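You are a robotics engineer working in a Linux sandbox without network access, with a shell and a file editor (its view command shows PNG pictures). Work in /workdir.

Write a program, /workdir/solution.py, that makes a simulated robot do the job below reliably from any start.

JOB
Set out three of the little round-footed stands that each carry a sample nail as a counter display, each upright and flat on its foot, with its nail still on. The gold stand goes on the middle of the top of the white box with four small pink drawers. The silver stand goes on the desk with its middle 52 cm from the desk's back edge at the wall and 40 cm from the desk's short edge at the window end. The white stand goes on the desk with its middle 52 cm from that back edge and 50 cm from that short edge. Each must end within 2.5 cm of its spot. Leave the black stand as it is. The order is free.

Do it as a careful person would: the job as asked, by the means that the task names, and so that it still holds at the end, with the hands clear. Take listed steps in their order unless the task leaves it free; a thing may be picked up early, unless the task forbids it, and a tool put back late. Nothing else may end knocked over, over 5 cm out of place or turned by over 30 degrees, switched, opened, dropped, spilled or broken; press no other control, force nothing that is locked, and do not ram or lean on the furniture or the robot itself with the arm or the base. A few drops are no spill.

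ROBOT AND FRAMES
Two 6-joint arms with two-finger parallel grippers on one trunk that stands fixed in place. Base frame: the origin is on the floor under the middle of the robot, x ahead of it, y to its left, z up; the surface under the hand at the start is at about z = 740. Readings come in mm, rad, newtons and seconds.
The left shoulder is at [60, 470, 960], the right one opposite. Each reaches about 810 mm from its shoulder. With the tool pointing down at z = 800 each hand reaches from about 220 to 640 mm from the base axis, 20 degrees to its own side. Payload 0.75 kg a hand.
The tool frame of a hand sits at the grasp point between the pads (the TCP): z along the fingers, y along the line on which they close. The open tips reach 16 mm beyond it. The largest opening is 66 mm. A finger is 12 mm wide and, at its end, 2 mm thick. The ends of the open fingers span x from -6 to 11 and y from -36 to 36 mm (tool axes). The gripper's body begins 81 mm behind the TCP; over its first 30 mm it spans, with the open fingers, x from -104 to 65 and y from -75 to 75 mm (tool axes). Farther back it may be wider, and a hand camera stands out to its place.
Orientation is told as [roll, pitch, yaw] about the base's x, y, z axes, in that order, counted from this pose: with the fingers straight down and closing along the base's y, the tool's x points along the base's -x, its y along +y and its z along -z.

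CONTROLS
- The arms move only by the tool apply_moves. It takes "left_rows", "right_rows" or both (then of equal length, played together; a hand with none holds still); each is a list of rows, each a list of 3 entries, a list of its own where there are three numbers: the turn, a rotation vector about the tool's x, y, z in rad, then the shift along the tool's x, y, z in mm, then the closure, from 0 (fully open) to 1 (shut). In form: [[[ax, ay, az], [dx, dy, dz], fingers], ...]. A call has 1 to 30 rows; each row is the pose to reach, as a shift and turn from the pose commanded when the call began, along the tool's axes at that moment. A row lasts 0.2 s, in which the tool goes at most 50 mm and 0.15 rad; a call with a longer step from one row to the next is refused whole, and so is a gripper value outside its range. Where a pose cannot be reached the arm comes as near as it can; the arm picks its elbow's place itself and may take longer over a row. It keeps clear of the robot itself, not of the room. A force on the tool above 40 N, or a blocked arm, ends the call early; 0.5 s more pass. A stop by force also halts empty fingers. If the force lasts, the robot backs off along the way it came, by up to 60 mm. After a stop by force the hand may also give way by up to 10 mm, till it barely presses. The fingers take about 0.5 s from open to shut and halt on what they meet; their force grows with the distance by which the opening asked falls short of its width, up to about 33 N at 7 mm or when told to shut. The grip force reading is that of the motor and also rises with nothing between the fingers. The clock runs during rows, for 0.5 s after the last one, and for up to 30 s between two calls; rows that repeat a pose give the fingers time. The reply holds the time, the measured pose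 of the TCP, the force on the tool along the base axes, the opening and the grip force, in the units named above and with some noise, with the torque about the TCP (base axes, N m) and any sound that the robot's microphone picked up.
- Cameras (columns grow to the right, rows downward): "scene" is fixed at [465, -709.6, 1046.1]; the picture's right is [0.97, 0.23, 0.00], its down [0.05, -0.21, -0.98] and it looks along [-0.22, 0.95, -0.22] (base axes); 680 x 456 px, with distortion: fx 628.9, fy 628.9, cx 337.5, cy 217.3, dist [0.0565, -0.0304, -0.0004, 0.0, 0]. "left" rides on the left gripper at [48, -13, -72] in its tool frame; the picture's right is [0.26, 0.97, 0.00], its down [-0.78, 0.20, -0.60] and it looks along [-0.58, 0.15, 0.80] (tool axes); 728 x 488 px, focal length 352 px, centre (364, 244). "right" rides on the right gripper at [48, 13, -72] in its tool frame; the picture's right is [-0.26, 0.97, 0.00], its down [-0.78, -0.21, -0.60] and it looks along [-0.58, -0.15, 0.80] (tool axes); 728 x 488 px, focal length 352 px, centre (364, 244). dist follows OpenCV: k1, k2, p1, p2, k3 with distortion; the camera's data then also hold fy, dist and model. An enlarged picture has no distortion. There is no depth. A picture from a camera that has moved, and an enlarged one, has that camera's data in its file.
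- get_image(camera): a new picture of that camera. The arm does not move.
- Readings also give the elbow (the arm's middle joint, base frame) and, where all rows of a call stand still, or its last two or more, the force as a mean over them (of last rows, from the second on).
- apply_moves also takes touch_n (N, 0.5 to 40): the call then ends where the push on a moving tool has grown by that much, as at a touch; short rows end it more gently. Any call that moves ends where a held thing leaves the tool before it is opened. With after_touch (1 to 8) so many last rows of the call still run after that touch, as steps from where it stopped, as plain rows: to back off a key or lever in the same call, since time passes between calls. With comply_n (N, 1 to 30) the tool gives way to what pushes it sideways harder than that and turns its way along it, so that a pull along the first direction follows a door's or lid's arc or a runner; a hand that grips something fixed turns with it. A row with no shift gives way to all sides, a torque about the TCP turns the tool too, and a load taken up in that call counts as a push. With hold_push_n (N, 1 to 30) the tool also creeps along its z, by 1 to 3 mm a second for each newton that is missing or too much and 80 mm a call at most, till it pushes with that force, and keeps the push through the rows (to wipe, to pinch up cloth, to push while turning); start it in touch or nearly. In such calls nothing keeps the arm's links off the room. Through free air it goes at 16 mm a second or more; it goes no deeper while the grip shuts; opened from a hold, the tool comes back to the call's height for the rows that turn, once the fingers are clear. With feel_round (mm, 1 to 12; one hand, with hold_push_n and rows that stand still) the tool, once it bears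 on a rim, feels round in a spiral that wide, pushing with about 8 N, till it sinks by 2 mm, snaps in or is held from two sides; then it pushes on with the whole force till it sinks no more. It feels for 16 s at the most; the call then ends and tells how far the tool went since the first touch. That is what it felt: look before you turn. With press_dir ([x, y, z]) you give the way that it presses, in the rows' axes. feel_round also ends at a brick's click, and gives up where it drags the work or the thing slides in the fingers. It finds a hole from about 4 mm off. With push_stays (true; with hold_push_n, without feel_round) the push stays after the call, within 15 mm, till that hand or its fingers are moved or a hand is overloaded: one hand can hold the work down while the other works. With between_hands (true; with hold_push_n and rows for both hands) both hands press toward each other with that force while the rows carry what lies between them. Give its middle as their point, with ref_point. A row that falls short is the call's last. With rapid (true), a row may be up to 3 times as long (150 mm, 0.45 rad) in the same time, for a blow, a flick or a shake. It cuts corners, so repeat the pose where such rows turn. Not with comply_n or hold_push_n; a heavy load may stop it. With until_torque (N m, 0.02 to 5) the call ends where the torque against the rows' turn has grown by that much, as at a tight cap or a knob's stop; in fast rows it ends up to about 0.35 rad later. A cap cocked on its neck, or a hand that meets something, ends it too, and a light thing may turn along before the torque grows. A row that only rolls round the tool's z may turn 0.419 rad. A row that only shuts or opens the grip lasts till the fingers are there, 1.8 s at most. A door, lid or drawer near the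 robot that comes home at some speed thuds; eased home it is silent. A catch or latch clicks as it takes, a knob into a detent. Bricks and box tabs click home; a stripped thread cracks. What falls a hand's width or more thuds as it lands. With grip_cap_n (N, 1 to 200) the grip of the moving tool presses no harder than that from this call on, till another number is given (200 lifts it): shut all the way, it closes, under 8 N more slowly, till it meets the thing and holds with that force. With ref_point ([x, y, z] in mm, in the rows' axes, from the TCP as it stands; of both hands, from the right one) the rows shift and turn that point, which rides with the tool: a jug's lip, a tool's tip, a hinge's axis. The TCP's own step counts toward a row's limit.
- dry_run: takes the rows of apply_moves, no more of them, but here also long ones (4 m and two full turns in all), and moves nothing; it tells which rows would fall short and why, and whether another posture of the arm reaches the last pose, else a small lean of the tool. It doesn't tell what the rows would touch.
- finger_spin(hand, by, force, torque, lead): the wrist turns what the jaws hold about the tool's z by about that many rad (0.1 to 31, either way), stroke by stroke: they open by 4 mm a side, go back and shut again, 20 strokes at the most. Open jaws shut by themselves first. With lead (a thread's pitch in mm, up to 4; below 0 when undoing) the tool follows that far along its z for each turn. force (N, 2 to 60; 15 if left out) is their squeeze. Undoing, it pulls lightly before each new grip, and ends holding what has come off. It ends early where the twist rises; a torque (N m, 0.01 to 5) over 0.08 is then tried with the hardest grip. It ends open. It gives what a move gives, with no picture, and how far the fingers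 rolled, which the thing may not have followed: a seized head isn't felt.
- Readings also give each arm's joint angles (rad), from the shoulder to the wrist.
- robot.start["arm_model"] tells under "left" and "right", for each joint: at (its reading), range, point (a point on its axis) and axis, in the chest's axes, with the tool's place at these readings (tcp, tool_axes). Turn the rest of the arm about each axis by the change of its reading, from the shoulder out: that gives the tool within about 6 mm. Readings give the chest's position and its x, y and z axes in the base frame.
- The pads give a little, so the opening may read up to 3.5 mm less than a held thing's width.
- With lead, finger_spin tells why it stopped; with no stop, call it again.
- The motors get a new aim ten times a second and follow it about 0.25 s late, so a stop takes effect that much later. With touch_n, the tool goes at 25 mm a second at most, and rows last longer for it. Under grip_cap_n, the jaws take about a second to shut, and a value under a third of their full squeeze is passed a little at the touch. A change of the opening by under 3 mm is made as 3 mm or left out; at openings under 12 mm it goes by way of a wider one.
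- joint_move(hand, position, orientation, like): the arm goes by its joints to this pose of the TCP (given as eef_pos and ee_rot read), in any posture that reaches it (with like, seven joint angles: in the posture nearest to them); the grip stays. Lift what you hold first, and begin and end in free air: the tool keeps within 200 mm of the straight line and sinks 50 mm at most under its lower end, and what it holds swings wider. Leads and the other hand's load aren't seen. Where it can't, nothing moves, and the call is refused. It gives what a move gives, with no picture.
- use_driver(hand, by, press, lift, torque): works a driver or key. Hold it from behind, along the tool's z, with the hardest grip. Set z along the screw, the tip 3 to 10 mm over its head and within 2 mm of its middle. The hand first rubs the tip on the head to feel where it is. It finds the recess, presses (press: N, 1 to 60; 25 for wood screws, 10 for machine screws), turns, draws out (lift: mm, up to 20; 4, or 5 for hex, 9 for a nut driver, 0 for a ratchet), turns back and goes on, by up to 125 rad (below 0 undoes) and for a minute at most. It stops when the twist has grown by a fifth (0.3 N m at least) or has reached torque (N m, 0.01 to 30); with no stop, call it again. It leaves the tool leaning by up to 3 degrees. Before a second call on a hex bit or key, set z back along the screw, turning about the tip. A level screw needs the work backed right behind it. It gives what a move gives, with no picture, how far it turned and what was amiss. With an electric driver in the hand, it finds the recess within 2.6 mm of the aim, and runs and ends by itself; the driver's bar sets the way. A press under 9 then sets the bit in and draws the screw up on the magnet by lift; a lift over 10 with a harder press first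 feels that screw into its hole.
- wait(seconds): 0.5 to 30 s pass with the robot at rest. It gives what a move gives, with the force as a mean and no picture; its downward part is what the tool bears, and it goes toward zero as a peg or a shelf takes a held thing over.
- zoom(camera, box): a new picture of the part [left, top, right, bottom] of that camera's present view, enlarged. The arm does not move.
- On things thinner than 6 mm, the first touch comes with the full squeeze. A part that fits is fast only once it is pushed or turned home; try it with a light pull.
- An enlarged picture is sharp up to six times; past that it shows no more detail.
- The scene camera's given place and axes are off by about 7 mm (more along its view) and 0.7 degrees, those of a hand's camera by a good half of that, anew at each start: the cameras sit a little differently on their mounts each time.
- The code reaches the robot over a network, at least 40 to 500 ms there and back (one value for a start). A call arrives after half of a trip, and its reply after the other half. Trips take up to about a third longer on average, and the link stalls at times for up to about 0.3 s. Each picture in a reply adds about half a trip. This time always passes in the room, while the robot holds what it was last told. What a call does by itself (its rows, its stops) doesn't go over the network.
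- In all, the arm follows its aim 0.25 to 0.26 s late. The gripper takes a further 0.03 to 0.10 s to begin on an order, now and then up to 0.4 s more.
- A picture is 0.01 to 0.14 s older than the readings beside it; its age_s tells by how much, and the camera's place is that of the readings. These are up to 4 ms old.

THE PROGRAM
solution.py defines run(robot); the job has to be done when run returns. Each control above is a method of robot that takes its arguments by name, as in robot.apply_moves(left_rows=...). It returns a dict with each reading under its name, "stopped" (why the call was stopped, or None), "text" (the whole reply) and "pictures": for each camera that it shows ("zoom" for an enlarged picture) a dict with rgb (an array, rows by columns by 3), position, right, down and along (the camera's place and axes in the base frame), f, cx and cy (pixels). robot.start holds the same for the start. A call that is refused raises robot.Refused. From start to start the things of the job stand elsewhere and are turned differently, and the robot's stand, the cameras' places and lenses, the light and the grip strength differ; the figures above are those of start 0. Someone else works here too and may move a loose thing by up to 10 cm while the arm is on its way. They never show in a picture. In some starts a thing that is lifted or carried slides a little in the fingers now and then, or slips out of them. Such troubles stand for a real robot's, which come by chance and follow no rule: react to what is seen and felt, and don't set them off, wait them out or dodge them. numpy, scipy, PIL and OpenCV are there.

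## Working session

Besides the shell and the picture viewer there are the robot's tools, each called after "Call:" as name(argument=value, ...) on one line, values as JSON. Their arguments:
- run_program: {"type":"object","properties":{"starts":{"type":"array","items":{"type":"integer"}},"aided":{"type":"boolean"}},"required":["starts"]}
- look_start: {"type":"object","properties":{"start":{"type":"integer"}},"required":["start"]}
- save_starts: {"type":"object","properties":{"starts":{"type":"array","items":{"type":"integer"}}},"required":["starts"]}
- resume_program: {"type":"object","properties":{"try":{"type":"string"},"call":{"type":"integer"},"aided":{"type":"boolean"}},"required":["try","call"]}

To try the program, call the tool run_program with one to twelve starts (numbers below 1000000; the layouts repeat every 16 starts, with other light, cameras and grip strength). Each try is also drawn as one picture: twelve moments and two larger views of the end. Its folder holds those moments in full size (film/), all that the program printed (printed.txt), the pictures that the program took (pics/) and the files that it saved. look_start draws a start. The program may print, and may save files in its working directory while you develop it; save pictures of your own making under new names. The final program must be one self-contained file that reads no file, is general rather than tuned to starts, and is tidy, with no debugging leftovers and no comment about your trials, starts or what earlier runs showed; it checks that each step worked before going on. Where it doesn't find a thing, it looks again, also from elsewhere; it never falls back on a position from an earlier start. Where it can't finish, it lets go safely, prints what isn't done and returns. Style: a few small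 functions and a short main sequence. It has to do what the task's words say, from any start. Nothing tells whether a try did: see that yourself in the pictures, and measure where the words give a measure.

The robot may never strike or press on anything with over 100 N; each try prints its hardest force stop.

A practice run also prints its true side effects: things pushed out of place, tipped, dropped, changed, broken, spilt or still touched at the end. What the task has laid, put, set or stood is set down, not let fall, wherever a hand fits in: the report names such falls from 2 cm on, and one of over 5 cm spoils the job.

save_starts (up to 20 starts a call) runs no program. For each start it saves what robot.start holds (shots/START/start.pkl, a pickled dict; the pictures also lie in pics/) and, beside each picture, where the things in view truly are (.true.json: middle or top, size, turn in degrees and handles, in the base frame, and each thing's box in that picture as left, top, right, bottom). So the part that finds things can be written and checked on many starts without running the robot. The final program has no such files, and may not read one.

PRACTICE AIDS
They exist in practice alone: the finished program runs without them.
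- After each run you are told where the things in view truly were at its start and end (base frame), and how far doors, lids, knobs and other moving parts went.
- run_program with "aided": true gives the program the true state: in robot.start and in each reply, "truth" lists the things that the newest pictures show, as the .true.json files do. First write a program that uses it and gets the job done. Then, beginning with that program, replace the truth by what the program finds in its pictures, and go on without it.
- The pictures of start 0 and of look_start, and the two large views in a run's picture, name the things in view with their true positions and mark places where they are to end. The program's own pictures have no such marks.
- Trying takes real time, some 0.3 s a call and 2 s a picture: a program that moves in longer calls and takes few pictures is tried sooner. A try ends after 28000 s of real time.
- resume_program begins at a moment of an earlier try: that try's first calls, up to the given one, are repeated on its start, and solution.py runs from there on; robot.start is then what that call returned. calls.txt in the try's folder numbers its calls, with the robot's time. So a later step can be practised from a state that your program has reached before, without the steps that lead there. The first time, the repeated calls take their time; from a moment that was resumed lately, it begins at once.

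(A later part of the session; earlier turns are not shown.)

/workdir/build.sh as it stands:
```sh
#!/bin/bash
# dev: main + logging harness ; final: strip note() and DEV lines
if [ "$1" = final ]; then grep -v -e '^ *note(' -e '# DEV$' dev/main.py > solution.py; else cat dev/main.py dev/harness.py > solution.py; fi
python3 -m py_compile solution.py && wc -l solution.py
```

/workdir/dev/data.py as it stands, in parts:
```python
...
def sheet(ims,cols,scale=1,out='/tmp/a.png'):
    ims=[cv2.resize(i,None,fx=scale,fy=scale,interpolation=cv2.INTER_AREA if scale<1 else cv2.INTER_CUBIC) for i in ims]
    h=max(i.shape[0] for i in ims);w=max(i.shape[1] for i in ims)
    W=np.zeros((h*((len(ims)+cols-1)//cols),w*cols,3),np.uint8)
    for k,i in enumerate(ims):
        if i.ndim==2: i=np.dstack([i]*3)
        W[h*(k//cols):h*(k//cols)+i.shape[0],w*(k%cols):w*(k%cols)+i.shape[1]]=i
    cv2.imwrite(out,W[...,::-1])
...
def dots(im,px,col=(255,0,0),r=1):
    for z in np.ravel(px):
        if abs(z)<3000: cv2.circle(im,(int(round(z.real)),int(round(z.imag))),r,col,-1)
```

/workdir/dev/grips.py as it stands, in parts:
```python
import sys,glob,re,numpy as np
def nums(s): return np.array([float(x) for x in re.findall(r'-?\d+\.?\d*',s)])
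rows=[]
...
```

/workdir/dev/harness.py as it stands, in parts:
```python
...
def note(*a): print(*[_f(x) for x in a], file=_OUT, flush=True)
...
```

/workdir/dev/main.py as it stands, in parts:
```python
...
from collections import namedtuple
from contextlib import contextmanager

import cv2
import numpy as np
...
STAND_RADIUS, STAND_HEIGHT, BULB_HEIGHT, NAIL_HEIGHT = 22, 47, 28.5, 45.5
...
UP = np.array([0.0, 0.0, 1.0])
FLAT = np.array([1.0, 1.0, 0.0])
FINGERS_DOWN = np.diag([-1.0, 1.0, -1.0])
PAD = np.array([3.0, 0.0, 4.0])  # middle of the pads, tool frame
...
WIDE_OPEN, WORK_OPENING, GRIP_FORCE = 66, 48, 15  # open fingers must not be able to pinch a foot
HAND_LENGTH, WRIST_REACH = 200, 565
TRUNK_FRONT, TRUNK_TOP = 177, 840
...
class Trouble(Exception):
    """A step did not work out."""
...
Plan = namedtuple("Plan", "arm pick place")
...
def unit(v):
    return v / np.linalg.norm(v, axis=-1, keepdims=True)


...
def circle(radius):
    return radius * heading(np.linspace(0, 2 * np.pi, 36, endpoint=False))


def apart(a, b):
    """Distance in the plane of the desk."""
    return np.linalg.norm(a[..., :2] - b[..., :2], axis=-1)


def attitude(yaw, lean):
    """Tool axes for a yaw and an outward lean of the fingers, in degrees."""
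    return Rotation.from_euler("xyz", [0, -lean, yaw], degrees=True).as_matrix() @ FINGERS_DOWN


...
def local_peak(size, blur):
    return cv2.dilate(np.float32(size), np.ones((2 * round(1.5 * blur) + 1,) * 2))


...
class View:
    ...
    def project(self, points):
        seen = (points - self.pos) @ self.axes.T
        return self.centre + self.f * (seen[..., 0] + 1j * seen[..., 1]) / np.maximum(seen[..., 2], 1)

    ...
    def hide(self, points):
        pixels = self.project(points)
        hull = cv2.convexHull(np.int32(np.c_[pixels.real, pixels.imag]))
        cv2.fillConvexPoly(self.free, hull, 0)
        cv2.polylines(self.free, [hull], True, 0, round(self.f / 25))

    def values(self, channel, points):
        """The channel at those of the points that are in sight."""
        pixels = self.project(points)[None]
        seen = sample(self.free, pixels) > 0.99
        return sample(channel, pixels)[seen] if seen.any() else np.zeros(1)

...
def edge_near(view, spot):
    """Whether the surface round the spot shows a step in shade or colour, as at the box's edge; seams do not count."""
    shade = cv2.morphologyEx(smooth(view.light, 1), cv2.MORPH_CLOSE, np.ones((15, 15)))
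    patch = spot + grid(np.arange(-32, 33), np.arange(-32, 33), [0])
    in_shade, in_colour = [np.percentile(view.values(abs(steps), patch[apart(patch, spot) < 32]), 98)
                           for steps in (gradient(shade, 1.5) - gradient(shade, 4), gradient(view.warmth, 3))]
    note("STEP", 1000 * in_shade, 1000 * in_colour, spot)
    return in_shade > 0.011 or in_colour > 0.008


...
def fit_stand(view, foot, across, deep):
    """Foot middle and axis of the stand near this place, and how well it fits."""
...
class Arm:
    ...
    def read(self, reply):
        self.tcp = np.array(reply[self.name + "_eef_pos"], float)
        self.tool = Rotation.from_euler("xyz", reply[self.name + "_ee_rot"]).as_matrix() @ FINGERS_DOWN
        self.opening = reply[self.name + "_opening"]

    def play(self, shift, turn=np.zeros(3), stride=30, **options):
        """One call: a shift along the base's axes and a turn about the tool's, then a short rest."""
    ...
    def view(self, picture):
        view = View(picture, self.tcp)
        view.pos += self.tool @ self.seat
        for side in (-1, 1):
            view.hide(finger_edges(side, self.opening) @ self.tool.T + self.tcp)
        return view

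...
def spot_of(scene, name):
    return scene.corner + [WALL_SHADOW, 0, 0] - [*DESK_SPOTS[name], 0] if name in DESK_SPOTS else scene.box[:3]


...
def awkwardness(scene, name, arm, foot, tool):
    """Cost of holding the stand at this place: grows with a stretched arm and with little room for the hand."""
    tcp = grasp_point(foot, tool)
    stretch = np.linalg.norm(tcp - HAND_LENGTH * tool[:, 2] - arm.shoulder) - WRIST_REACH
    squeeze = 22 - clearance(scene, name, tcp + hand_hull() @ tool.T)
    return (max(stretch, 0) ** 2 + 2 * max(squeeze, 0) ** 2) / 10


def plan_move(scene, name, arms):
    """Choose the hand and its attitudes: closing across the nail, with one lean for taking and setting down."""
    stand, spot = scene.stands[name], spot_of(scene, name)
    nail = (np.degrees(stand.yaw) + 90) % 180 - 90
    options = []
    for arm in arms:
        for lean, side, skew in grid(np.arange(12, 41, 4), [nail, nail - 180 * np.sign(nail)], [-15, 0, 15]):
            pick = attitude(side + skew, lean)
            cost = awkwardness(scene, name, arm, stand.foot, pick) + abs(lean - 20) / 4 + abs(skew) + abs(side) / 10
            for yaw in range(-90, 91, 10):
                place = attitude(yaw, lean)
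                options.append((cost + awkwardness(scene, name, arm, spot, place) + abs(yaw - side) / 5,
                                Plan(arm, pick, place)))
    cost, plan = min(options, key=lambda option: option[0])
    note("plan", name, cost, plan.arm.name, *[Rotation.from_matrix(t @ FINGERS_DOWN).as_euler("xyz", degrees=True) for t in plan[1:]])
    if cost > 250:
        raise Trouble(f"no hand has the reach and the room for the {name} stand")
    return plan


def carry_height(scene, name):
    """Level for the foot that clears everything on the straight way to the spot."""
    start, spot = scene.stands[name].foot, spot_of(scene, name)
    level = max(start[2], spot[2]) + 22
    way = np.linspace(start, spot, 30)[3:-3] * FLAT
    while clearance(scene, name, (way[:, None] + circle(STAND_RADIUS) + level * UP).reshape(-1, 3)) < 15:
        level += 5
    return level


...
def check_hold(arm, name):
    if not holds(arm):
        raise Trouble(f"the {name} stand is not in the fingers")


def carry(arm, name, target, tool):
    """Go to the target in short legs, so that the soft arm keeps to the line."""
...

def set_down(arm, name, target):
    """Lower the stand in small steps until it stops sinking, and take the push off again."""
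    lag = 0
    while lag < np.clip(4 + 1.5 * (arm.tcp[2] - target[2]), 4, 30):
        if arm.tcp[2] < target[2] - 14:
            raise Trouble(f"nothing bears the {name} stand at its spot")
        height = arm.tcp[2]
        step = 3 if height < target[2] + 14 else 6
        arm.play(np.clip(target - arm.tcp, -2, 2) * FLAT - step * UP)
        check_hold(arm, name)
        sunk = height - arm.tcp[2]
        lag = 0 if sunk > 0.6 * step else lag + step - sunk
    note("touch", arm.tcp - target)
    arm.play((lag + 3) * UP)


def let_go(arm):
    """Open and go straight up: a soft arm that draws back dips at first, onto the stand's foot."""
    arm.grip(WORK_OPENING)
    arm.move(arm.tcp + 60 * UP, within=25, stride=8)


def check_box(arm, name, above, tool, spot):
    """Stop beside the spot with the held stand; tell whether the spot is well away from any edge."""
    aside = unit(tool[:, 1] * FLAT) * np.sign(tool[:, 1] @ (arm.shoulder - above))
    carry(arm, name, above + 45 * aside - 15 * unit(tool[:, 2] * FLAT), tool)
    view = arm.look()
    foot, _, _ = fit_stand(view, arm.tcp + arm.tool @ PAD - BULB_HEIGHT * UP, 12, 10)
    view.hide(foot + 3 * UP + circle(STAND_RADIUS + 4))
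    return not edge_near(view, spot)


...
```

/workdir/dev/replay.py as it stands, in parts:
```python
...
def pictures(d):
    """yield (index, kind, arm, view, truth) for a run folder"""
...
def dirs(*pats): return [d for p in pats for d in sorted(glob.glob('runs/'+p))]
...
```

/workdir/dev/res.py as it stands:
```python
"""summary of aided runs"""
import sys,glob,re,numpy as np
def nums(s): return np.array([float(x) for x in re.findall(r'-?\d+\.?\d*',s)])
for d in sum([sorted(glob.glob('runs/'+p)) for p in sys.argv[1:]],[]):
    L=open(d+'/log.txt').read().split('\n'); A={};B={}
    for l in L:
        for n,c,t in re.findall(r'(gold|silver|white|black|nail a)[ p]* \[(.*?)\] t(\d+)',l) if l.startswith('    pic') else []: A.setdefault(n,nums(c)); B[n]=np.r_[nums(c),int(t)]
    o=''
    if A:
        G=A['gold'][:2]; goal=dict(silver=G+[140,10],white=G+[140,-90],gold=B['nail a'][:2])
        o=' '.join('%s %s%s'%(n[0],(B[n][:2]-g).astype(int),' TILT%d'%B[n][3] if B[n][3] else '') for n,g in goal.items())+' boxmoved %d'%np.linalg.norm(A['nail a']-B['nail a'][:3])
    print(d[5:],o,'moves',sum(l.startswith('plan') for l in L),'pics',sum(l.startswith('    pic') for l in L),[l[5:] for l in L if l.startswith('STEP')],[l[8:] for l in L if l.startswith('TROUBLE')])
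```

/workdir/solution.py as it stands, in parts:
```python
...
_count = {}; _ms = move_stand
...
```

```bash
cd /workdir; python3 - <<'EOF'
import pickle,numpy as np
s=pickle.load(open('shots/0/start.pkl','rb'))
m=s['arm_model']
for h in('left','right'):
    print(h,{k:v for k,v in m[h].items() if k!='joints'} if isinstance(m[h],dict) else '')
    for j in m[h]['joints']: print(j)
EOF
grep -h '^plan' runs/008*/log.txt runs/009*/log.txt | awk '{print $2,$4,$0}' | sed 's/plan [a-z]* //; s/ left \[/ [/; s/ right \[/ [/' | sort | cut -c1-90 | awk 'NR%2==0'
```

```text
left {'at': [1.06832, 0.41207, 0.0, 0.91455, 0.0, 1.82945, 1.06535], 'range': [[-3.05433, 3.05433], [-1.81514, 1.22173], [0.0, 0.0], [0.03491, 3.10669], [-3.05433, 3.05433], [-1.8326, 2.19911], [-3.05433, 3.05433]], 'point': [[60.0, 470.0, -48.0], [60.0, 470.0, 0.0], [60.0, 470.0, 0.0], [144.1, 316.9, 251.0], [237.6, 146.8, 299.4], [284.3, 61.8, 323.6], [283.6, 63.1, 218.8]], 'axis': [[0.0, 0.0, -1.0], [0.8764, 0.4816, 0.0], [0.0, 0.0, 0.0], [0.8764, 0.4816, 0.0], [-0.4673, 0.8504, -0.2418], [0.8764, 0.4816, 0.0], [0.007, -0.0127, 0.9999]], 'slides': [False, False, False, False, False, False, False], 'tcp': [283.0, 64.3, 123.8], 'tool_axes': [[-1.0, 0.0021, 0.0062], [0.0022, 0.9999, 0.0127], [-0.0062, 0.0127, -0.9999]]}
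gold left 16.5 [  0.0 -20.0  -5.9] [  0.0 -20.0 -10.0]
gold left 16.6 [  0.0 -20.0  -5.2] [  0.0 -20.0 -10.0]
gold left 7.8 [  0.0 -20.0   0.8] [  0.0 -20.0   0.0]
gold left 7.8 [  0.0 -20.0   0.9] [  0.0 -20.0   0.0]
gold left 7.8 [ -0.0 -20.0   0.7] [  0.0 -20.0   0.0]
gold left 8.0 [  0.0 -20.0  -1.5] [  0.0 -20.0   0.0]
gold left 8.1 [  0.0 -20.0  -1.9] [  0.0 -20.0   0.0]
gold left 8.2 [  0.0 -20.0   2.2] [  0.0 -20.0   0.0]
gold left 8.3 [  0.0 -20.0   2.4] [  0.0 -20.0   0.0]
gold left 8.4 [  0.0 -20.0   2.9] [  0.0 -20.0   0.0]
gold left 9.2 [  0.0 -20.0   4.2] [  0.0 -20.0   0.0]
silver left 0.73 [  0.0 -20.0   2.4] [  0.0 -20.0   0.0]
silver left 10.1 [  0.0 -16.0   7.1] [  0.0 -16.0  40.0]
silver left 12.9 [  0.0 -20.0   2.7] [  0.0 -20.0  60.0]
silver left 57.6 [  0.0 -40.0   9.0] [  0.0 -40.0   0.0]
silver right 11.2 [  0.0 -20.0   1.1] [  0.0 -20.0  40.0]
silver right 11.9 [  0.0 -28.0   5.1] [  0.0 -28.0  50.0]
silver right 31.6 [  0.0 -40.0   4.6] [ -0.0 -40.0  60.0]
silver right 40.5 [ -0.0 -28.0 -11.1] [  0.0 -28.0  30.0]
silver right 43.5 [  0.0 -40.0   3.9] [ -0.0 -40.0  40.0]
silver right 64.6 [  0.0 -40.0 -10.9] [ -0.0 -40.0  60.0]
silver right 7.9 [  0.0 -28.0   6.4] [  0.0 -28.0  30.0]
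silver right 8.0 [ -0.0 -28.0   6.0] [  0.0 -28.0  30.0]
silver right 98.1 [ -0.0 -40.0  45.4] [ -0.0 -40.0  40.0]
white right 1.20 [  0.0 -20.0   4.0] [  0.0 -20.0   0.0]
white right 1.23 [  0.0 -20.0   7.7] [ -0.0 -20.0  10.0]
white right 1.25 [  0.0 -20.0   7.5] [ -0.0 -20.0  10.0]
white right 1.26 [  0.0 -20.0   7.4] [ -0.0 -20.0  10.0]
white right 1.31 [  0.0 -20.0   6.9] [ -0.0 -20.0  10.0]
white right 1.39 [ -0.0 -20.0   6.1] [ -0.0 -20.0  10.0]
white right 1.85 [  0.0 -20.0  12.8] [ -0.0 -20.0  10.0]
white right 2.36 [  0.0 -24.0   6.4] [ -0.0 -24.0  10.0]
white right 3.12 [  0.0 -24.0  20.4] [  0.0 -24.0  20.0]Traceback (most recent call last):
  File "<stdin>", line 6, in <module>
KeyError: 'joints'
```

```bash
cd /workdir; python3 - <<'EOF'
p='dev/main.py'; s=open(p).read()
a=s.index("def plan_move"); b=s.index("def carry_height")
s=s[:a]+'''def plan_move(scene, name, arms):
    """Choose the hand and its attitudes: closing across the nail, with one lean for taking and setting down."""
    stand, spot = scene.stands[name], spot_of(scene, name)
    options = []
    for arm, lean, flip, skew in product(arms, range(12, 41, 4), (-180, 0, 180), (-15, 0, 15)):
        first = np.degrees(stand.yaw) + flip + skew
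        if abs(first) <= WRIST_TURN:
            pick = attitude(first, lean)
            cost = awkwardness(scene, name, arm, stand.foot, pick) + abs(lean - 20) / 4 + abs(skew) + abs(first) / 10
            for last in range(-90, 91, 10):
                place = attitude(last, lean)
                options.append((cost + awkwardness(scene, name, arm, spot, place) + abs(last - first) / 5,
                                Plan(arm, pick, place)))
    cost, plan = min(options, key=lambda option: option[0])
    note("plan", name, cost, plan.arm.name, *[Rotation.from_matrix(t @ FINGERS_DOWN).as_euler("xyz", degrees=True) for t in plan[1:]])
    if cost > 300:
        raise Trouble(f"no hand has the reach and the room for the {name} stand")
    return plan


'''+s[b:]
s=s.replace("from contextlib import contextmanager\n","from contextlib import contextmanager\nfrom itertools import product\n")
s=s.replace("HAND_LENGTH, WRIST_REACH = 200, 565","HAND_LENGTH, WRIST_REACH, WRIST_TURN = 200, 565, 100")
open(p,'w').write(s)
EOF
OMP_NUM_THREADS=1 python3 dev/t14.py | head -18
```

```text
160 fail 14 tight 28
silver [ -56. -142.] [ 234. -102.] [389. -99.   0.   0.]
gold [-70.  -8.] [220.  32.] [365. -99.   0.   0.]
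silver [-79. -92.] [211.  -2.] [358. -99.   0.   0.]
gold [-66.  16.] [224. 106.] [363. -99.   0.   0.]
gold [-70.  18.] [220.  58.] [364. -99.   0.   0.]
gold [-74.  -5.] [216.  35.] [366. -99.   0.   0.]
silver [ -69. -101.] [221. -61.] [376. -99.   0.   0.]
white [ -53. -231.] [ 237. -191.] [329. -99.   0.   0.]
white [ -55. -225.] [ 235. -185.] [358. -99.   0.   0.]
gold [-56.  29.] [234. 119.] [364. -99.   0.   0.]
silver [ -58. -164.] [ 232. -124.] [481. -99.   0.   0.]
silver [-81. -78.] [209.  12.] [374. -99.   0.   0.]
silver [-58. -31.] [232.   9.] [377. -99.   0.   0.]
silver [-72. -43.] [218.  -3.] [383. -99.   0.   0.]
gold [-47.  -4.] [243.  36.] [250. -12.  12.   3.]
silver [-44. -80.] [246.  10.] [203.  -8.  12.  -3.]
gold [-40.  73.] [250. 163.] [184.  -6.  12.  40.]
```

```bash
cd /workdir; python3 - <<'EOF'
p='dev/main.py'; s=open(p).read()
def rep(a,b):
    global s
    assert s.count(a)==1,(s.count(a),a); s=s.replace(a,b)
rep("range(12, 41, 4)","range(-16, 41, 4)")
rep('''            cost = awkwardness(scene, name, arm, stand.foot, pick) + abs(lean - 20) / 4 + abs(skew) + abs(first) / 10
''','''            cost = awkwardness(scene, name, arm, stand.foot, pick) + abs(skew) + abs(first) / 10
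            cost += abs(lean - 20) / 4 + 25 * (lean < 12)  # leaning fingers stay clear of the nail
''')
rep('''    aside = unit(tool[:, 1] * FLAT) * np.sign(tool[:, 1] @ (arm.shoulder - above))
    carry(arm, name, above + 45 * aside - 15 * unit(tool[:, 2] * FLAT), tool)
''','''    side = np.sign(tool[:, 1] @ (arm.shoulder - above))
    carry(arm, name, above + tool @ [16, 45 * side, 0] * FLAT, tool)
''')
open(p,'w').write(s)
EOF
OMP_NUM_THREADS=1 python3 dev/t14.py | head -18
```

```text
160 fail 0 tight 14
silver [  37. -157.] [ 377. -117.] [138.  -3.  32.  -9.]
silver [  42. -152.] [ 432. -112.] [144.  -0.  40.  -4.]
silver [  26. -152.] [ 366. -112.] [104.   0.  32.   5.]
silver [ -0. -57.] [290.  33.] [107.   1.  24.  24.]
white [  53. -277.] [ 443. -287.] [105.   1.  12.   3.]
gold [-74.  -5.] [216.  35.] [126.   2.  -8.  27.]
silver [-13. -59.] [327. -69.] [104.   2.  32. -23.]
white [  -0. -264.] [ 390. -274.] [83.  2. 20. 24.]
silver [  47. -154.] [337. -64.] [111.   3.  32.  28.]
silver [  65. -170.] [355. -80.] [113.   3.  32.   7.]
silver [  8. -58.] [298. -18.] [125.   6.  -0. -33.]
silver [ -19. -174.] [271. -84.] [94.  6. 12. -9.]
white [  -4. -265.] [ 386. -275.] [66.  7. 40. -2.]
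silver [ 30. -61.] [370. -21.] [67.  8. 32. 21.]
gold [-70.  -8.] [220.  32.] [ 76.   9. -16. -13.]
silver [-79. -92.] [211.  -2.] [ 69.   9. -16.  17.]
gold [-66.  16.] [224. 106.] [ 92.   9. -16. -16.]
```

```bash
cd /workdir; cp dev/faults.py dev/faults_shift.py; cat > dev/faults.py <<'EOF'

# ---- forced leans ----
_pm = plan_move; _product = product; _count = {}
def plan_move(scene, name, arms):
    global product
    k = _count[name] = _count.get(name, 0) + 1
    lean = dict(silver=0, white=-16, gold=-8)[name]
    product = (lambda a, l, *r: _product(a, [lean], *r)) if k == 1 else _product
    return _pm(scene, name, arms)
EOF
./build.sh; cat dev/faults.py >> solution.py; python3 -m py_compile solution.py
```

```text
858 solution.py
```

Call:
run_program(starts=[136,107], aided=true)

```text
start 136: the program ran to its end; ended at 358 s after 313 calls; force stops 0; side effects: none; picture: runs/011_start136/film.png
truly, at the start (base frame, mm): gold practice stand middle [290.0, 90.0, 761.0], turned -90.0 degrees; nail art organiser middle [421.0, 261.0, 785.0], turned 1.0 degrees; silver practice stand middle [290.0, -10.0, 761.0], turned -90.0 degrees; white practice stand middle [310.0, -120.0, 761.0], turned -90.0 degrees; tips drawer middle [380.0, 257.0, 800.0], slid to 0.0 (shut 0.0, open 75.0); tape drawer middle [462.0, 258.0, 800.0], slid to 0.0 (shut 0.0, open 75.0); case catch middle [399.0, 383.0, 842.0], turned to 0.0 degrees (shut 0.0, open 90.0); sixty second key middle [570.0, 207.0, 848.0], slid to -0.0 (shut 0.0, open 2.0); thirty second key middle [570.0, 293.0, 848.0], slid to -0.0 (shut 0.0, open 2.0); tools drawer middle [380.0, 257.0, 757.0], slid to 0.0 (shut 0.0, open 75.0); spare drawer middle [462.0, 258.0, 757.0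], slid to 0.0 (shut 0.0, open 75.0); case lid middle [488.0, 425.0, 832.0], turned to -0.0 degrees (shut 0.0, open 100.0); natural practice nail middle [290.0, -10.0, 782.0], turned -90.0 degrees; rough-edged practice nail middle [310.0, -120.0, 782.0], turned -90.0 degrees; gel lamp middle [610.0, 250.0, 793.0], turned -90.0 degrees; natural practice nail middle [290.0, 90.0, 782.0], turned -90.0 degrees
truly, at the end (base frame, mm): gold practice stand middle [421.0, 262.0, 852.0], turned -93.0 degrees; nail art organiser middle [421.0, 261.0, 785.0], turned 1.0 degrees; silver practice stand middle [436.0, 96.0, 761.0], turned -92.0 degrees; manicure desk top [555.0, -450.0, 740.0], turned -90.0 degrees; white practice stand middle [425.0, -8.0, 761.0], turned 177.0 degrees; case catch middle [399.0, 383.0, 842.0], turned to 0.0 degrees (shut 0.0, open 90.0); natural practice nail middle [421.0, 262.0, 873.0], turned -93.0 degrees; tips drawer middle [380.0, 257.0, 800.0], slid to 0.0 (shut 0.0, open 75.0); case lid middle [488.0, 425.0, 832.0], turned to -0.0 degrees (shut 0.0, open 100.0); used practice nail middle [310.0, -230.0, 782.0], turned -90.0 degrees; tools drawer middle [380.0, 257.0, 757.0], slid to 0.0 (shut 0.0, open 75.0); tape drawer middle [462.0, 258.0, 800.0], slid to 0.0 (shut 0.0, open 75.0); black practice stand middle [310.0, -230.0, 761.0], turned -90.0 degrees; travel case middle [483.0, 425.0, 788.0], turned -90.0 degrees; spare drawer middle [462.0, 258.0, 757.0], slid to 0.0 (shut 0.0, open 75.0); thirty second key middle [570.0, 293.0, 848.0], slid to -0.0 (shut 0.0, open 2.0)
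truly, parts that move: tips drawer slides from 0 (shut) to 75 (open) mm: 0 at the start, 0 to 0 on the way, 0 at the end; tape drawer slides from 0 (shut) to 75 (open) mm: 0 at the start, 0 to 0 on the way, 0 at the end; case catch turns from 0 (shut) to 90 (open) degrees: 0 at the start, 0 to 0 on the way, 0 at the end; sixty second key slides from 0 (shut) to 2 (open) mm: -0 at the start, -0 to -0 on the way, -0 at the end; thirty second key slides from 0 (shut) to 2 (open) mm: -0 at the start, -0 to -0 on the way, -0 at the end; tools drawer slides from 0 (shut) to 75 (open) mm: 0 at the start, 0 to 0 on the way, 0 at the end; spare drawer slides from 0 (shut) to 75 (open) mm: 0 at the start, 0 to 0 on the way, 0 at the end; case lid turns from 0 (shut) to 100 (open) degrees: -0 at the start, -0 to -0 on the way, -0 at the end
Trouble: the white box does not seem to be where it was.

start 107: the program ran to its end; ended at 336 s after 292 calls; force stops 0; side effects: none; picture: runs/011_start107/film.png
truly, at the start (base frame, mm): gold practice stand middle [290.0, 40.0, 761.0], turned -90.0 degrees; nail art organiser middle [428.0, 167.0, 785.0], turned -174.0 degrees; silver practice stand middle [290.0, -60.0, 761.0], turned -90.0 degrees; white practice stand middle [310.0, -170.0, 761.0], turned -90.0 degrees; rough-edged practice nail middle [310.0, -170.0, 782.0], turned -90.0 degrees; dispenser lid middle [564.0, -170.0, 838.0], turned to 0.0 degrees (shut 0.0, open 125.0); used practice nail middle [310.0, -280.0, 782.0], turned -90.0 degrees; natural practice nail middle [290.0, -60.0, 782.0], turned -90.0 degrees; dispenser pump head middle [565.0, -170.0, 786.0], turned -90.0 degrees; pad dish middle [452.0, -200.0, 748.0],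 turned -90.0 degrees; cotton pad middle [452.0, -200.0, 745.0], its own corners [[418.0, -181.0, 745.0], [427.0, -230.0, 745.0], [486.0, -220.0, 745.0], [477.0, -170.0, 745.0]], 100% lying open; black practice stand middle [310.0, -280.0, 761.0], turned -90.0 degrees; pink gel polish brush cap middle [560.0, -80.0, 778.0], turned -107.0 degrees; remover dispenser middle [565.0, -170.0, 782.0], turned -90.0 degrees; cotton pad middle [450.0, -320.0, 741.0], its own corners [[413.0, -307.0, 741.0], [430.0, -354.0, 741.0], [487.0, -333.0, 741.0], [470.0, -286.0, 741.0]], 100% lying open; natural practice nail middle [290.0, 40.0, 782.0], turned -90.0 degrees
truly, at the end (base frame, mm): gold practice stand middle [425.0, 161.0, 852.0], turned -86.0 degrees; nail art organiser middle [428.0, 167.0, 785.0], turned -174.0 degrees; silver practice stand middle [429.0, 49.0, 761.0], turned -13.0 degrees; manicure desk top [555.0, -500.0, 740.0], turned -90.0 degrees; white practice stand middle [434.0, -46.0, 761.0], turned -126.0 degrees; case catch middle [399.0, 333.0, 842.0], turned to 0.0 degrees (shut 0.0, open 90.0); used practice nail middle [310.0, -280.0, 782.0], turned -90.0 degrees; case lid middle [488.0, 375.0, 832.0], turned to -0.0 degrees (shut 0.0, open 100.0); black practice stand middle [310.0, -280.0, 761.0], turned -90.0 degrees; natural practice nail middle [425.0, 161.0, 873.0], turned -86.0 degrees; travel case middle [484.0, 375.0, 788.0], turned -90.0 degrees; tape drawer middle [387.0, 166.0, 800.0], slid to 0.0 (shut 0.0, open 75.0); cotton pad middle [450.0, -320.0, 741.0], its own corners [[413.0, -307.0, 741.0], [430.0, -354.0, 741.0], [487.0, -333.0, 741.0], [470.0, -286.0, 741.0]], 100% lying open; tips drawer middle [469.0, 174.0, 800.0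], slid to 0.0 (shut 0.0, open 75.0); thirty second key middle [570.0, 243.0, 848.0], slid to -0.0 (shut 0.0, open 2.0); pad dish middle [452.0, -200.0, 748.0], turned -90.0 degrees
truly, parts that move: dispenser lid turns from 0 (shut) to 125 (open) degrees: 0 at the start, 0 to 0 on the way, 0 at the end; tape drawer slides from 0 (shut) to 75 (open) mm: 0 at the start, 0 to 0 on the way, 0 at the end; case catch turns from 0 (shut) to 90 (open) degrees: 0 at the start, 0 to 0 on the way, 0 at the end; sixty second key slides from 0 (shut) to 2 (open) mm: -0 at the start, -0 to -0 on the way, -0 at the end; thirty second key slides from 0 (shut) to 2 (open) mm: -0 at the start, -0 to -0 on the way, -0 at the end; tips drawer slides from 0 (shut) to 75 (open) mm: 0 at the start, 0 to 0 on the way, 0 at the end; spare drawer slides from 0 (shut) to 75 (open) mm: 0 at the start, 0 to 0 on the way, 0 at the end; case lid turns from 0 (shut) to 100 (open) degrees: -0 at the start, -0 to -0 on the way, -0 at the end
Trouble: the white box does not seem to be where it was.
```

```bash
cd /workdir; python3 dev/res.py '011*'; python3 dev/grips.py '011*'; cat > dev/t15.py <<'EOF'
from replay import *
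import re
from main import *
def nums(s): return np.array([float(x) for x in re.findall(r'-?\d+\.?\d*',s)])
ims=[]
for d in dirs(*sys.argv[1:]):
    L=open(d+'/log.txt').read().split('\n'); W={}
    for k in [j for j,l in enumerate(L) if l.startswith('STEP')]: W[int(L[k-1].split()[1])-1]=nums(L[k])
    for i,n,a,v,T in pictures(d):
        if i in W:
            im=np.uint8(v.rgb*(0.6+0.4*v.free[...,None])).copy(); dots(im,v.project(W[i][2:]+circle(32)),r=2)
            cv2.putText(im,'%s %s'%(d[5:],W[i][:2]),(5,470),0,1,(0,255,0),2); ims.append(cv2.resize(im,None,fx=.6,fy=.6))
sheet(ims[:6],3)
EOF
python3 dev/t15.py '011*' 010_start136
```

```text
011_start107 s [-1 -1] w [4 4] g [-3 -6] boxmoved 0 moves 4 pics 85 ['23.2 1.17 [426.2 155.5 823.9]', '1.31 0.83 [425.0 149.2 832.5]'] ['the white box does not seem to be where it was']
011_start136 s [ 6 -4] w [-5 -8] g [0 1] boxmoved 0 moves 5 pics 97 ['30.9 0.69 [418.3 261.1 829.9]', '6.4 0.91 [422.2 261.9 829.8]'] ['the white box does not seem to be where it was']
gold   -8 107 open 13.3>12.9 F16 touch  1.5 z 111..121 tilt 3 rel 0 fits 52 57 57 55
gold   -8 136 open 13.1>12.9 F14 touch -0.1 z 112..117 tilt 0 rel 0 fits 60 63 60 56
gold   12 107 open 12.6>12.2 F11 touch -0.2 z 112..117 tilt 2 rel 1 fits 56 62 69 70
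gold   16 136 open 12.9>12.8 F13 touch -0.3 z 112..116 tilt 1 rel 0 fits 56 66 69 68
silver  0 107 open 14.0>12.2 F13 touch  2.1 z 21..22 tilt 2 rel 1 fits 46 51 46 44
silver  0 136 open 14.1>13.4 F14 touch -0.2 z 22..26 tilt 1 rel 0 fits 53 52 45 45
white  -16 107 open 13.3>12.6 F12 touch -1.9 z 20..37 tilt 0 rel 1 fits 62 59 57 55
white  -16 136 open 13.6>13.4 F14 touch -6.4 z 18..39 tilt 0 rel 0 fits 56 57 57 56
white  20 136 open 13.4>13.1 F14 touch 11.7 z - tilt 1 rel 11 fits 53 56 54 56Traceback (most recent call last):
  File "/workdir/dev/t15.py", line 13, in <module>
    sheet(ims[:6],3)
    ~~~~~^^^^^^^^^^^
  File "/workdir/dev/data.py", line 7, in sheet
    h=max(i.shape[0] for i in ims);w=max(i.shape[1] for i in ims)
ValueError: max() iterable argument is empty
```

View /tmp/a.png

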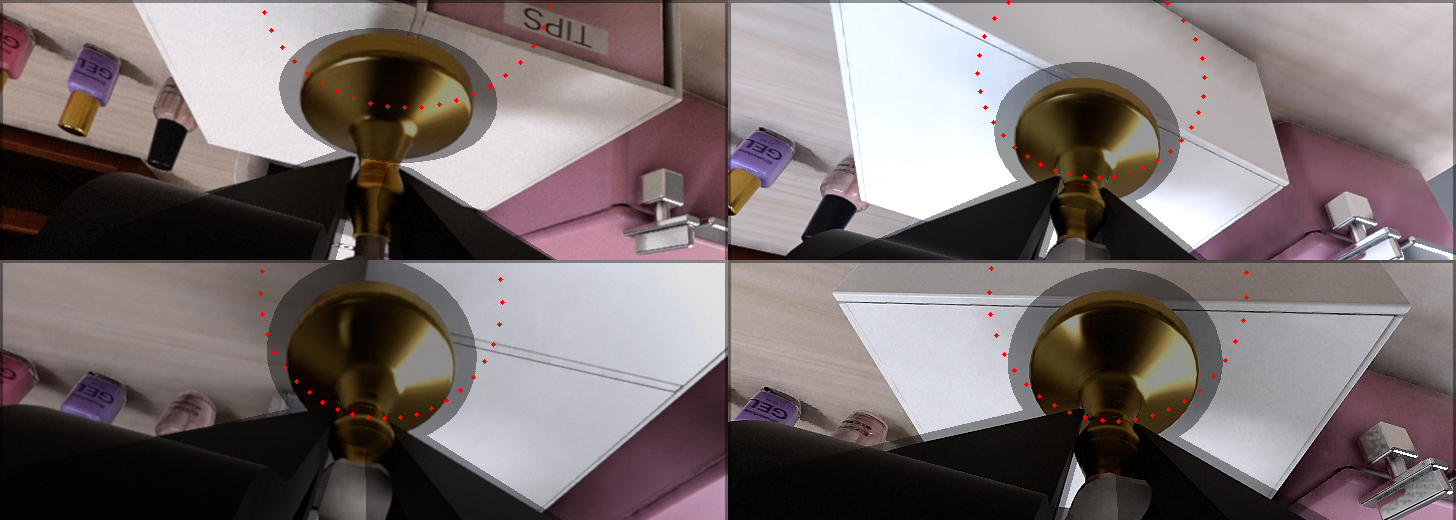

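```bash
cd /workdir; sed -i 's/W\[int(L\[k-1\].split()\[1\])-1\]/W[int(L[k-1].split()[1])]/' dev/t15.py; python3 dev/t15.py '011*' 010_start136; grep -n -e '^hold' -e '^touch' runs/011_start136/log.txt; n=$(grep -n '^touch.*11.7' runs/011_start136/log.txt | cut -d: -f1); sed -n "$((n-20)),$((n+9))p" runs/011_start136/log.txt | cut -c1-170
```

```text
102:hold [ 2.9 -4.3 -2.5] 762.0 [435.9 102.1 740.0]
121:touch [ 0.51 -1.01 -0.20]
215:hold [ 2.7 -5.3  0.3] 762.0 [435.6   1.7 740.0]
232:touch [ 1.4  2.6 -6.4]
321:hold [-2.14 -2.94 -1.14] 853.0 [420.5 264.1 831.0]
362:touch [ 0.30 -0.50 -0.10]
453:hold [-5.1 -6.6 -7.7] 762.0 [435.7   2.0 740.0]
467:touch [-0.1  0.6 11.7]
552:hold [ 1.13 -1.19 -1.17] 853.0 [421.1 263.1 831.0]
574:touch [ 1.93  0.13 -0.30]
      mv 222 r 254.6 [1.03 1.38 0.53] -> [439.8   6.2 766.3] [-2.0, -18.8, 84.9] F [-11.5 -14.0   3.7] 48.1 0.00 
      mv 223 r 255.6 [ 2.02 -0.93 -1.57] -> [439.3   5.0 765.9] [-1.9, -18.5, 85.3] F [-10.0 -10.5   2.3] 48.1 0.10 
    pic 224 get_image gold p [290.0, 90.0, 761.0] t0 y-90.0 nail a [421.0, 261.0, 785.0] t0 y1.0 silver [436.0, 96.0, 761.0] t0 y-92.0 white  [441.0, 5.0, 761.0] t0 y-179
servo 0.00 [441.5   2.3 734.4] [-2.00  2.26] 0.56 white [ 0.09 -0.11  0.28  0.25] miss [-0.65 -1.23 -1.50]
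      mv 225 r 258.4 [0.00 0.00 0.00] -> [439.6   3.5 765.6] [-1.6, -18.4, 85.4] F [-1.60 -2.80  3.50] 13.4 13.5 
      mv 226 r 259.3 [0.00 0.00 0.00] -> [439.7   3.6 765.6] [-1.6, -18.4, 85.4] F [-2.20 -1.90  3.80] 13.4 13.6 
hold [-5.1 -6.6 -7.7] 762.0 [435.7   2.0 740.0]
      mv 227 r 260.5 [ -6.9  -0.6 -20.9] -> [436.4  -0.1 765.9] [-0.7, -17.2, 85.3] F [ 8.8 10.8 -9.6] 13.1 13.1 
      mv 228 r 261.6 [-10.2  -3.2 -19.5] -> [437.8   1.7 783.3] [-1.0, -17.9, 84.8] F [ 8.1  8.2 -8.9] 13.1 13.1 
      mv 229 r 262.6 [-3.28 -1.78 -3.43] -> [439.2   1.8 786.0] [-1.4, -17.8, 85.1] F [ 2.4 -0.4 -8.3] 13.1 13.1 
    pic 230 get_image gold p [290.0, 90.0, 761.0] t0 y-90.0 nail a [421.0, 261.0, 785.0] t0 y1.0 silver [436.0, 96.0, 761.0] t0 y-92.0 white  [439.0, 3.0, 782.0] t1 y-179
      mv 231 r 263.7 [ 4.9  7.8 -3.4] -> [433.9  -0.9 791.3] [-1.8, -19.0, 81.4] F [19.3 19.5 -7.5] 13.1 13.0 
      mv 232 r 264.6 [3.75 2.72 2.54] -> [431.5  -3.2 788.5] [-1.7, -18.4, 81.0] F [17.7 19.8 -6.3] 13.1 13.0 
      mv 233 r 265.6 [2.0 0.8 5.7] -> [431.8  -1.5 788.6] [-2.1, -18.8, 81.0] F [14.9 15.5 -5.3] 13.1 13.1 
      mv 234 r 266.6 [3.6 0.8 5.1] -> [431.2  -2.5 785.1] [-2.3, -19.0, 81.0] F [13.6 13.6 -3.6] 13.1 13.0 
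      mv 235 r 267.6 [2.6 0.4 5.4] -> [431.4  -2.1 783.9] [-2.5, -19.4, 81.1] F [10.4 11.8 -1.1] 13.1 12.8 
      mv 236 r 268.5 [3.1 0.6 5.3] -> [431.5  -1.8 781.8] [-2.8, -19.8, 81.2] F [8.1 8.9 0.7] 13.1 13.2 
      mv 237 r 269.5 [3.4 0.6 5.1] -> [431.1  -2.5 779.3] [-2.9, -20.0, 81.3] F [8.1 7.6 1.4] 13.1 13.3 
      mv 238 r 270.5 [1.67 0.24 2.57] -> [430.7  -2.3 778.6] [-3.0, -20.2, 81.4] F [4.0 4.5 2.7] 13.1 13.3 
      mv 239 r 271.4 [ 1.81 -0.19  2.54] -> [430.8  -2.6 777.3] [-3.1, -20.4, 81.5] F [3.1 4.7 3.3] 13.1 12.8 
touch [-0.1  0.6 11.7]
      mv 240 r 272.4 [ -9.7  -1.4 -26.0] -> [424.7  -8.7 776.1] [-1.6, -18.1, 81.1] F [ 0.9  1.7 -9.8] 13.1 12.6 
    pic 241 get_image gold p [290.0, 90.0, 761.0] t0 y-90.0 nail a [421.0, 261.0, 785.0] t0 y1.0 silver [436.0, 96.0, 761.0] t0 y-92.0 white  [425.0, -8.0, 772.0] t1 y177
      mv 242 r 273.7 [0.00 0.00 0.00] -> [425.8  -7.7 780.4] [-1.8, -18.5, 81.1] F [10.6 12.1 -6.2] 48.1 0.00 
      mv 243 r 274.6 [0.00 0.00 0.00] -> [426.0  -7.6 780.7] [-1.9, -18.6, 81.1] F [ 9.6 12.0 -7.2] 48.1 0.10 
      mv 244 r 277.0 [-19.2  -1.9 -56.8] -> [425.2  -9.5 837.9] [-1.8, -18.3, 81.0] F [-0.7 -0.9 -9.1] 48.1 0.10 
    pic 245 get_image gold p [290.0, 90.0, 761.0] t0 y-90.0 nail a [421.0, 261.0, 785.0] t0 y1.0 silver [436.0, 96.0, 761.0] t0 y-92.0 white  [425.0, -8.0, 761.0] t0 y177
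      mv 246 r 278.8 [ -36.7   -3.4 -111.1] -> [424.5  -9.8 955.3] [-1.9, -18.4, 81.2] F [-2.3 -2.0 -7.7] 48.1 0.00 
      mv 247 r 282.5 [ 364.5  105.7 -214.1] -> [ 250.0 -400.4 1046.6] [2.3, -1.5, -0.4] F [9.8 4.7 5.1] 66.0 0.10 
      mv 248 l 285.5 [  44.2 -287.2 -100.6] -> [ 207.5  112.7 1140.4] [-0.1, 2.9, -3.8] F [ -5.6  14.6 -12.4] 66.0 0.00 
```

View /tmp/a.png

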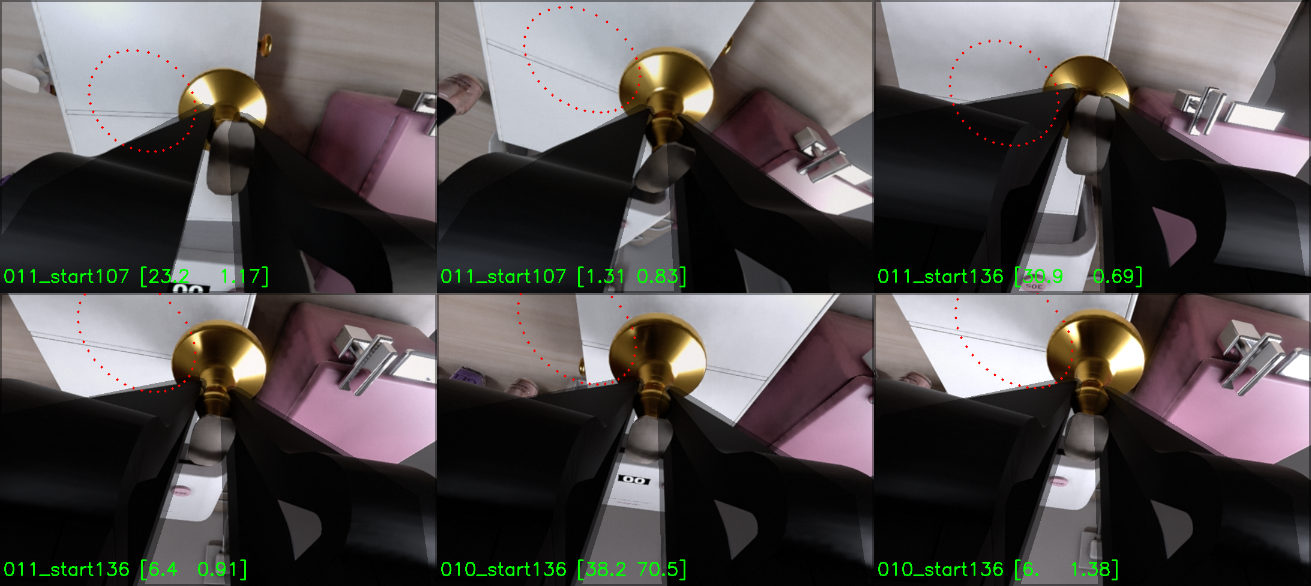

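```bash
cd /workdir; cat > dev/t16.py <<'EOF'
"""set-down profiles: height over target, last sinks, force z; then the unloading step"""
import sys,glob,re,numpy as np
def nums(s): return np.array([float(x) for x in re.findall(r'-?\d+\.?\d*',s)])
for d in sum([sorted(glob.glob('runs/'+p)) for p in sys.argv[1:]],[]):
    L=open(d+'/log.txt').read().split('\n')
    for k,l in enumerate(L):
        if l.startswith('touch'):
            mv=np.array([nums(x.split('->')[1])[:9] for x in L[k-12:k+2] if x.startswith('      mv')])
            print(d[5:8],d[14:].rjust(3),'%5.1f'%nums(l)[-1],' '.join('%4.1f'%x for x in -np.diff(mv[-9:-1,2])),'| Fz %2.0f'%mv[-2,8],'| back xy %.1f z %.1f'%(np.linalg.norm((mv[-1]-mv[-2])[:2]),mv[-1,2]-mv[-2,2]))
EOF
python3 dev/t16.py '008*' '011*'
```

```text
008 103  -2.4  5.2  4.1  3.8  2.8  2.5 -0.1  0.2 | Fz  4 | back xy 3.0 z -4.2
008 103   6.6 16.4  2.1  0.5  5.3  7.0  0.5  0.6 | Fz  4 | back xy 2.1 z -1.3
008 103  -0.5  2.0  1.6  2.9  3.4  3.9  0.5  0.3 | Fz 12 | back xy 0.7 z 0.1
008 103  -0.2  3.7  2.6  5.1  1.8  2.0  0.9  0.3 | Fz 10 | back xy 0.1 z -0.1
008 106   0.4  6.2  5.8  3.7 -0.7  4.2  0.5  0.3 | Fz  7 | back xy 0.5 z 0.1
008 106  -2.8  2.2  3.2  3.4  3.3  1.9  0.7  0.8 | Fz 11 | back xy 0.6 z 0.0
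008 106   5.5  3.3  1.8  5.7  4.0  2.8 -0.0  0.3 | Fz  8 | back xy 0.2 z 0.1
008 106   2.6  6.0  4.8  1.5  2.1  3.0  0.5  0.4 | Fz  9 | back xy 0.1 z 0.1
008 107   0.2  5.1  5.6  3.1  3.4  0.8  1.7 -0.0 | Fz  6 | back xy 2.0 z -0.2
008 107   0.9  0.2  1.3  2.3  3.1  4.7  0.1  0.4 | Fz 12 | back xy 0.2 z 0.1
008 107   4.0  0.8  2.3  4.0  2.5  3.3  0.4  0.1 | Fz 13 | back xy 0.4 z 0.1
008 108   6.8  0.6  1.6  6.7  3.4  2.1  1.6 -0.1 | Fz  4 | back xy 1.0 z -0.5
008 108   3.0 -2.4  5.4  6.6  3.0  0.9  1.6  1.0 | Fz  5 | back xy 1.8 z -0.8
008 108  -2.4  2.3  2.8  1.9  1.0  1.9  1.0  0.1 | Fz 13 | back xy 2.3 z 0.1
008 110   0.7  3.2  2.3  1.9  3.3  1.7  0.5 -0.0 | Fz 11 | back xy 0.2 z 0.1
008 110   1.0  1.8  1.8  2.7  3.8  1.9  1.1  0.7 | Fz 10 | back xy 0.6 z 0.1
008 110   0.9  6.3  6.2  3.3 -0.9  4.4  0.5 -0.0 | Fz  5 | back xy 2.3 z 0.1
008 111  -0.4  0.3  2.3  3.3  4.4  1.9  0.3 -0.0 | Fz  9 | back xy 0.0 z 0.0
008 111  -1.0  5.6  0.7  3.0  4.3  3.0  1.0  0.1 | Fz  9 | back xy 0.2 z 0.1
008 111   3.4  0.3  0.8  2.4  0.7  2.5 -0.1  1.2 | Fz  7 | back xy 1.4 z 0.0
008 112   6.4 -2.9  2.9  5.0  3.3  5.3  0.3 -0.0 | Fz  7 | back xy 0.9 z 0.0
008 112   0.3  3.9  3.3  2.8  3.7  1.3  0.8  0.3 | Fz 10 | back xy 0.0 z 0.0
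008 112  -0.2  4.2  3.4  2.4  2.9  1.5  1.2  0.5 | Fz 12 | back xy 0.4 z 0.1
008 114   0.6  4.5  7.0  3.2  2.4  1.2  0.9  0.7 | Fz 10 | back xy 0.4 z -0.1
008 114  -0.6  2.6  5.3  6.9  3.7  2.4  1.0  0.3 | Fz  6 | back xy 0.4 z 0.0
008 114  -0.2  2.3  5.7  2.4  3.2  3.5  0.7  0.3 | Fz 13 | back xy 1.6 z -0.2
008 130   0.1  1.3  3.3  6.4  2.9  3.8  0.4  1.2 | Fz 12 | back xy 0.2 z 0.0
008 130   1.7 -0.0  5.4  7.2  2.7  2.7  1.4  0.3 | Fz  4 | back xy 0.7 z -0.4
008 130  -0.5  1.3  6.2  2.5  3.1  3.6  1.5  0.1 | Fz 14 | back xy 1.4 z -0.1
008 131  -2.6  4.7  5.5  4.5  5.3  2.8  0.6  0.4 | Fz  6 | back xy 0.4 z -0.2
008 131  -0.2  4.8  3.3  1.1  1.8  2.5  1.3  0.3 | Fz  8 | back xy 0.2 z 0.0
008 131  -0.9  2.0  6.1  3.3  3.2  2.2 -0.0  1.0 | Fz 16 | back xy 1.1 z 0.2
008 133   1.1  5.9  6.6  1.7  1.1  5.3 -0.0  0.1 | Fz 10 | back xy 0.1 z 0.0
008 133   0.3  6.0  4.8  3.0  3.8  1.4  1.2  0.3 | Fz  7 | back xy 0.3 z -0.1
008 133  -1.8  5.5  3.3  3.2  2.8  2.7  1.0  0.3 | Fz 14 | back xy 1.6 z -0.2
008  97   1.5  2.9  4.8  2.3  3.7  4.2  1.4  0.2 | Fz  9 | back xy 0.0 z 0.0
008  97  -0.2  5.5  6.2  1.4  0.9  5.9  0.4  0.6 | Fz  7 | back xy 1.3 z -0.1
008  97  -0.7  0.7  2.7  2.8  4.0  1.8  0.9  0.7 | Fz 10 | back xy 1.2 z -0.2
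011 107   2.1  5.1  2.7  3.6  2.5  1.2 -0.3  0.4 | Fz 11 | back xy 0.9 z 0.2
011 107  -1.9  2.9 11.2 -0.5  2.4  1.1  1.1  0.3 | Fz  8 | back xy 2.6 z 0.0
011 107   1.5  2.0  3.2  0.6  2.2  1.4  0.2  0.2 | Fz 14 | back xy 1.5 z 0.3
011 107  -0.2  5.3  5.9  3.1  2.8  2.1  0.3  0.1 | Fz 18 | back xy 0.6 z 0.2
011 136  -0.2  5.9  3.3  3.1  4.0  1.9 -0.0 -0.0 | Fz 12 | back xy 0.0 z 0.1
011 136  -6.4  3.2  3.9  4.1  4.7  2.1  0.2 -0.0 | Fz  6 | back xy 0.5 z -0.2
011 136  -0.1  6.0  6.2  2.7  3.4  2.3 -0.0  0.1 | Fz 18 | back xy 0.1 z 0.1
011 136  11.7 -0.1  3.5  1.2  2.1  2.5  0.7  1.3 | Fz  3 | back xy 8.6 z -1.2
011 136  -0.3  3.1  3.0  3.0  3.3  3.9  0.3  0.3 | Fz 13 | back xy 1.3 z 0.0
```

```bash
cd /workdir; python3 - <<'EOF'
p='dev/main.py'; s=open(p).read()
def rep(a,b):
    global s
    assert s.count(a)==1,(s.count(a),a); s=s.replace(a,b)
a=s.index("def set_down"); b=s.index("def let_go")
s=s[:a]+'''def set_down(arm, name, target):
    """Lower the stand in small steps until it stops sinking, and take the push off again.

    Friction also makes the arm lag, so more lag is asked for high above the target and while it still creeps.
    """
    lag, sunk, creeping = 0, 0, True
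    while lag < np.clip(4 + 1.5 * (arm.tcp[2] - target[2]), 4, 30) + 7 * creeping:
        height = arm.tcp[2]
        if height < target[2] - 14:
            raise Trouble(f"nothing bears the {name} stand at its spot")
        step = 3 if height < target[2] + 14 else 6
        arm.play(np.clip(target - arm.tcp, -2, 2) * FLAT - step * UP)
        check_hold(arm, name)
        before, sunk = sunk, height - arm.tcp[2]
        creeping = before + sunk > 1.4
        lag = 0 if sunk > 0.6 * step else lag + step - sunk
    note("touch", arm.tcp - target)
    arm.play(min(lag + 3, 14) * UP)


'''+s[b:]
rep('''    in_shade, in_colour = [np.percentile(view.values(abs(steps), patch[apart(patch, spot) < 32]), 98)
''','''    clear = 1 - local_peak(1 - view.free, 7)
    in_shade, in_colour = [np.percentile(view.values(clear * abs(steps), patch[apart(patch, spot) < 32]), 98)
''')
open(p,'w').write(s)
EOF
cat > dev/t17.py <<'EOF'
from replay import *
import re
from main import *
def nums(s): return np.array([float(x) for x in re.findall(r'-?\d+\.?\d*',s)])
for d in dirs(*sys.argv[1:]):
    L=open(d+'/log.txt').read().split('\n'); W={}
    for k in [j for j,l in enumerate(L) if l.startswith('STEP')]: W[int(L[k-1].split()[1])]=nums(L[k])
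    for i,n,a,v,T in pictures(d):
        if i in W:
            foot,_,_=fit_stand(v,a.tcp+a.tool@PAD-BULB_HEIGHT*UP,12,10); v.hide(foot+3*UP+circle(26))
            M.note=lambda *x: print(d[5:],W[i][:2],np.array(x[1:3])); edge_near(v,W[i][2:]); M.note=lambda *x:None
EOF
python3 dev/t17.py '010*' '011*'; ./build.sh
```

```text
010_start107 [19.6 11.7] [22.67 11.38]
010_start107 [1.45 0.82] [1.37 0.8 ]
010_start111 [ 46.4 117.6] [ 46.36 118.03]
010_start111 [3.24 1.98] [2.91 1.9 ]
010_start134 [30.5 13.5] [29.37 13.33]
010_start134 [1.22 3.97] [1.16 3.89]
010_start136 [38.2 70.5] [33.31 73.55]
010_start136 [6.   1.38] [2.18 1.33]
011_start107 [23.2   1.17] [1.63 1.06]
011_start107 [1.31 0.83] [1.2  0.82]
011_start136 [30.9   0.69] [1.51 0.5 ]
011_start136 [6.4  0.91] [2.75 0.85]
863 solution.py
```

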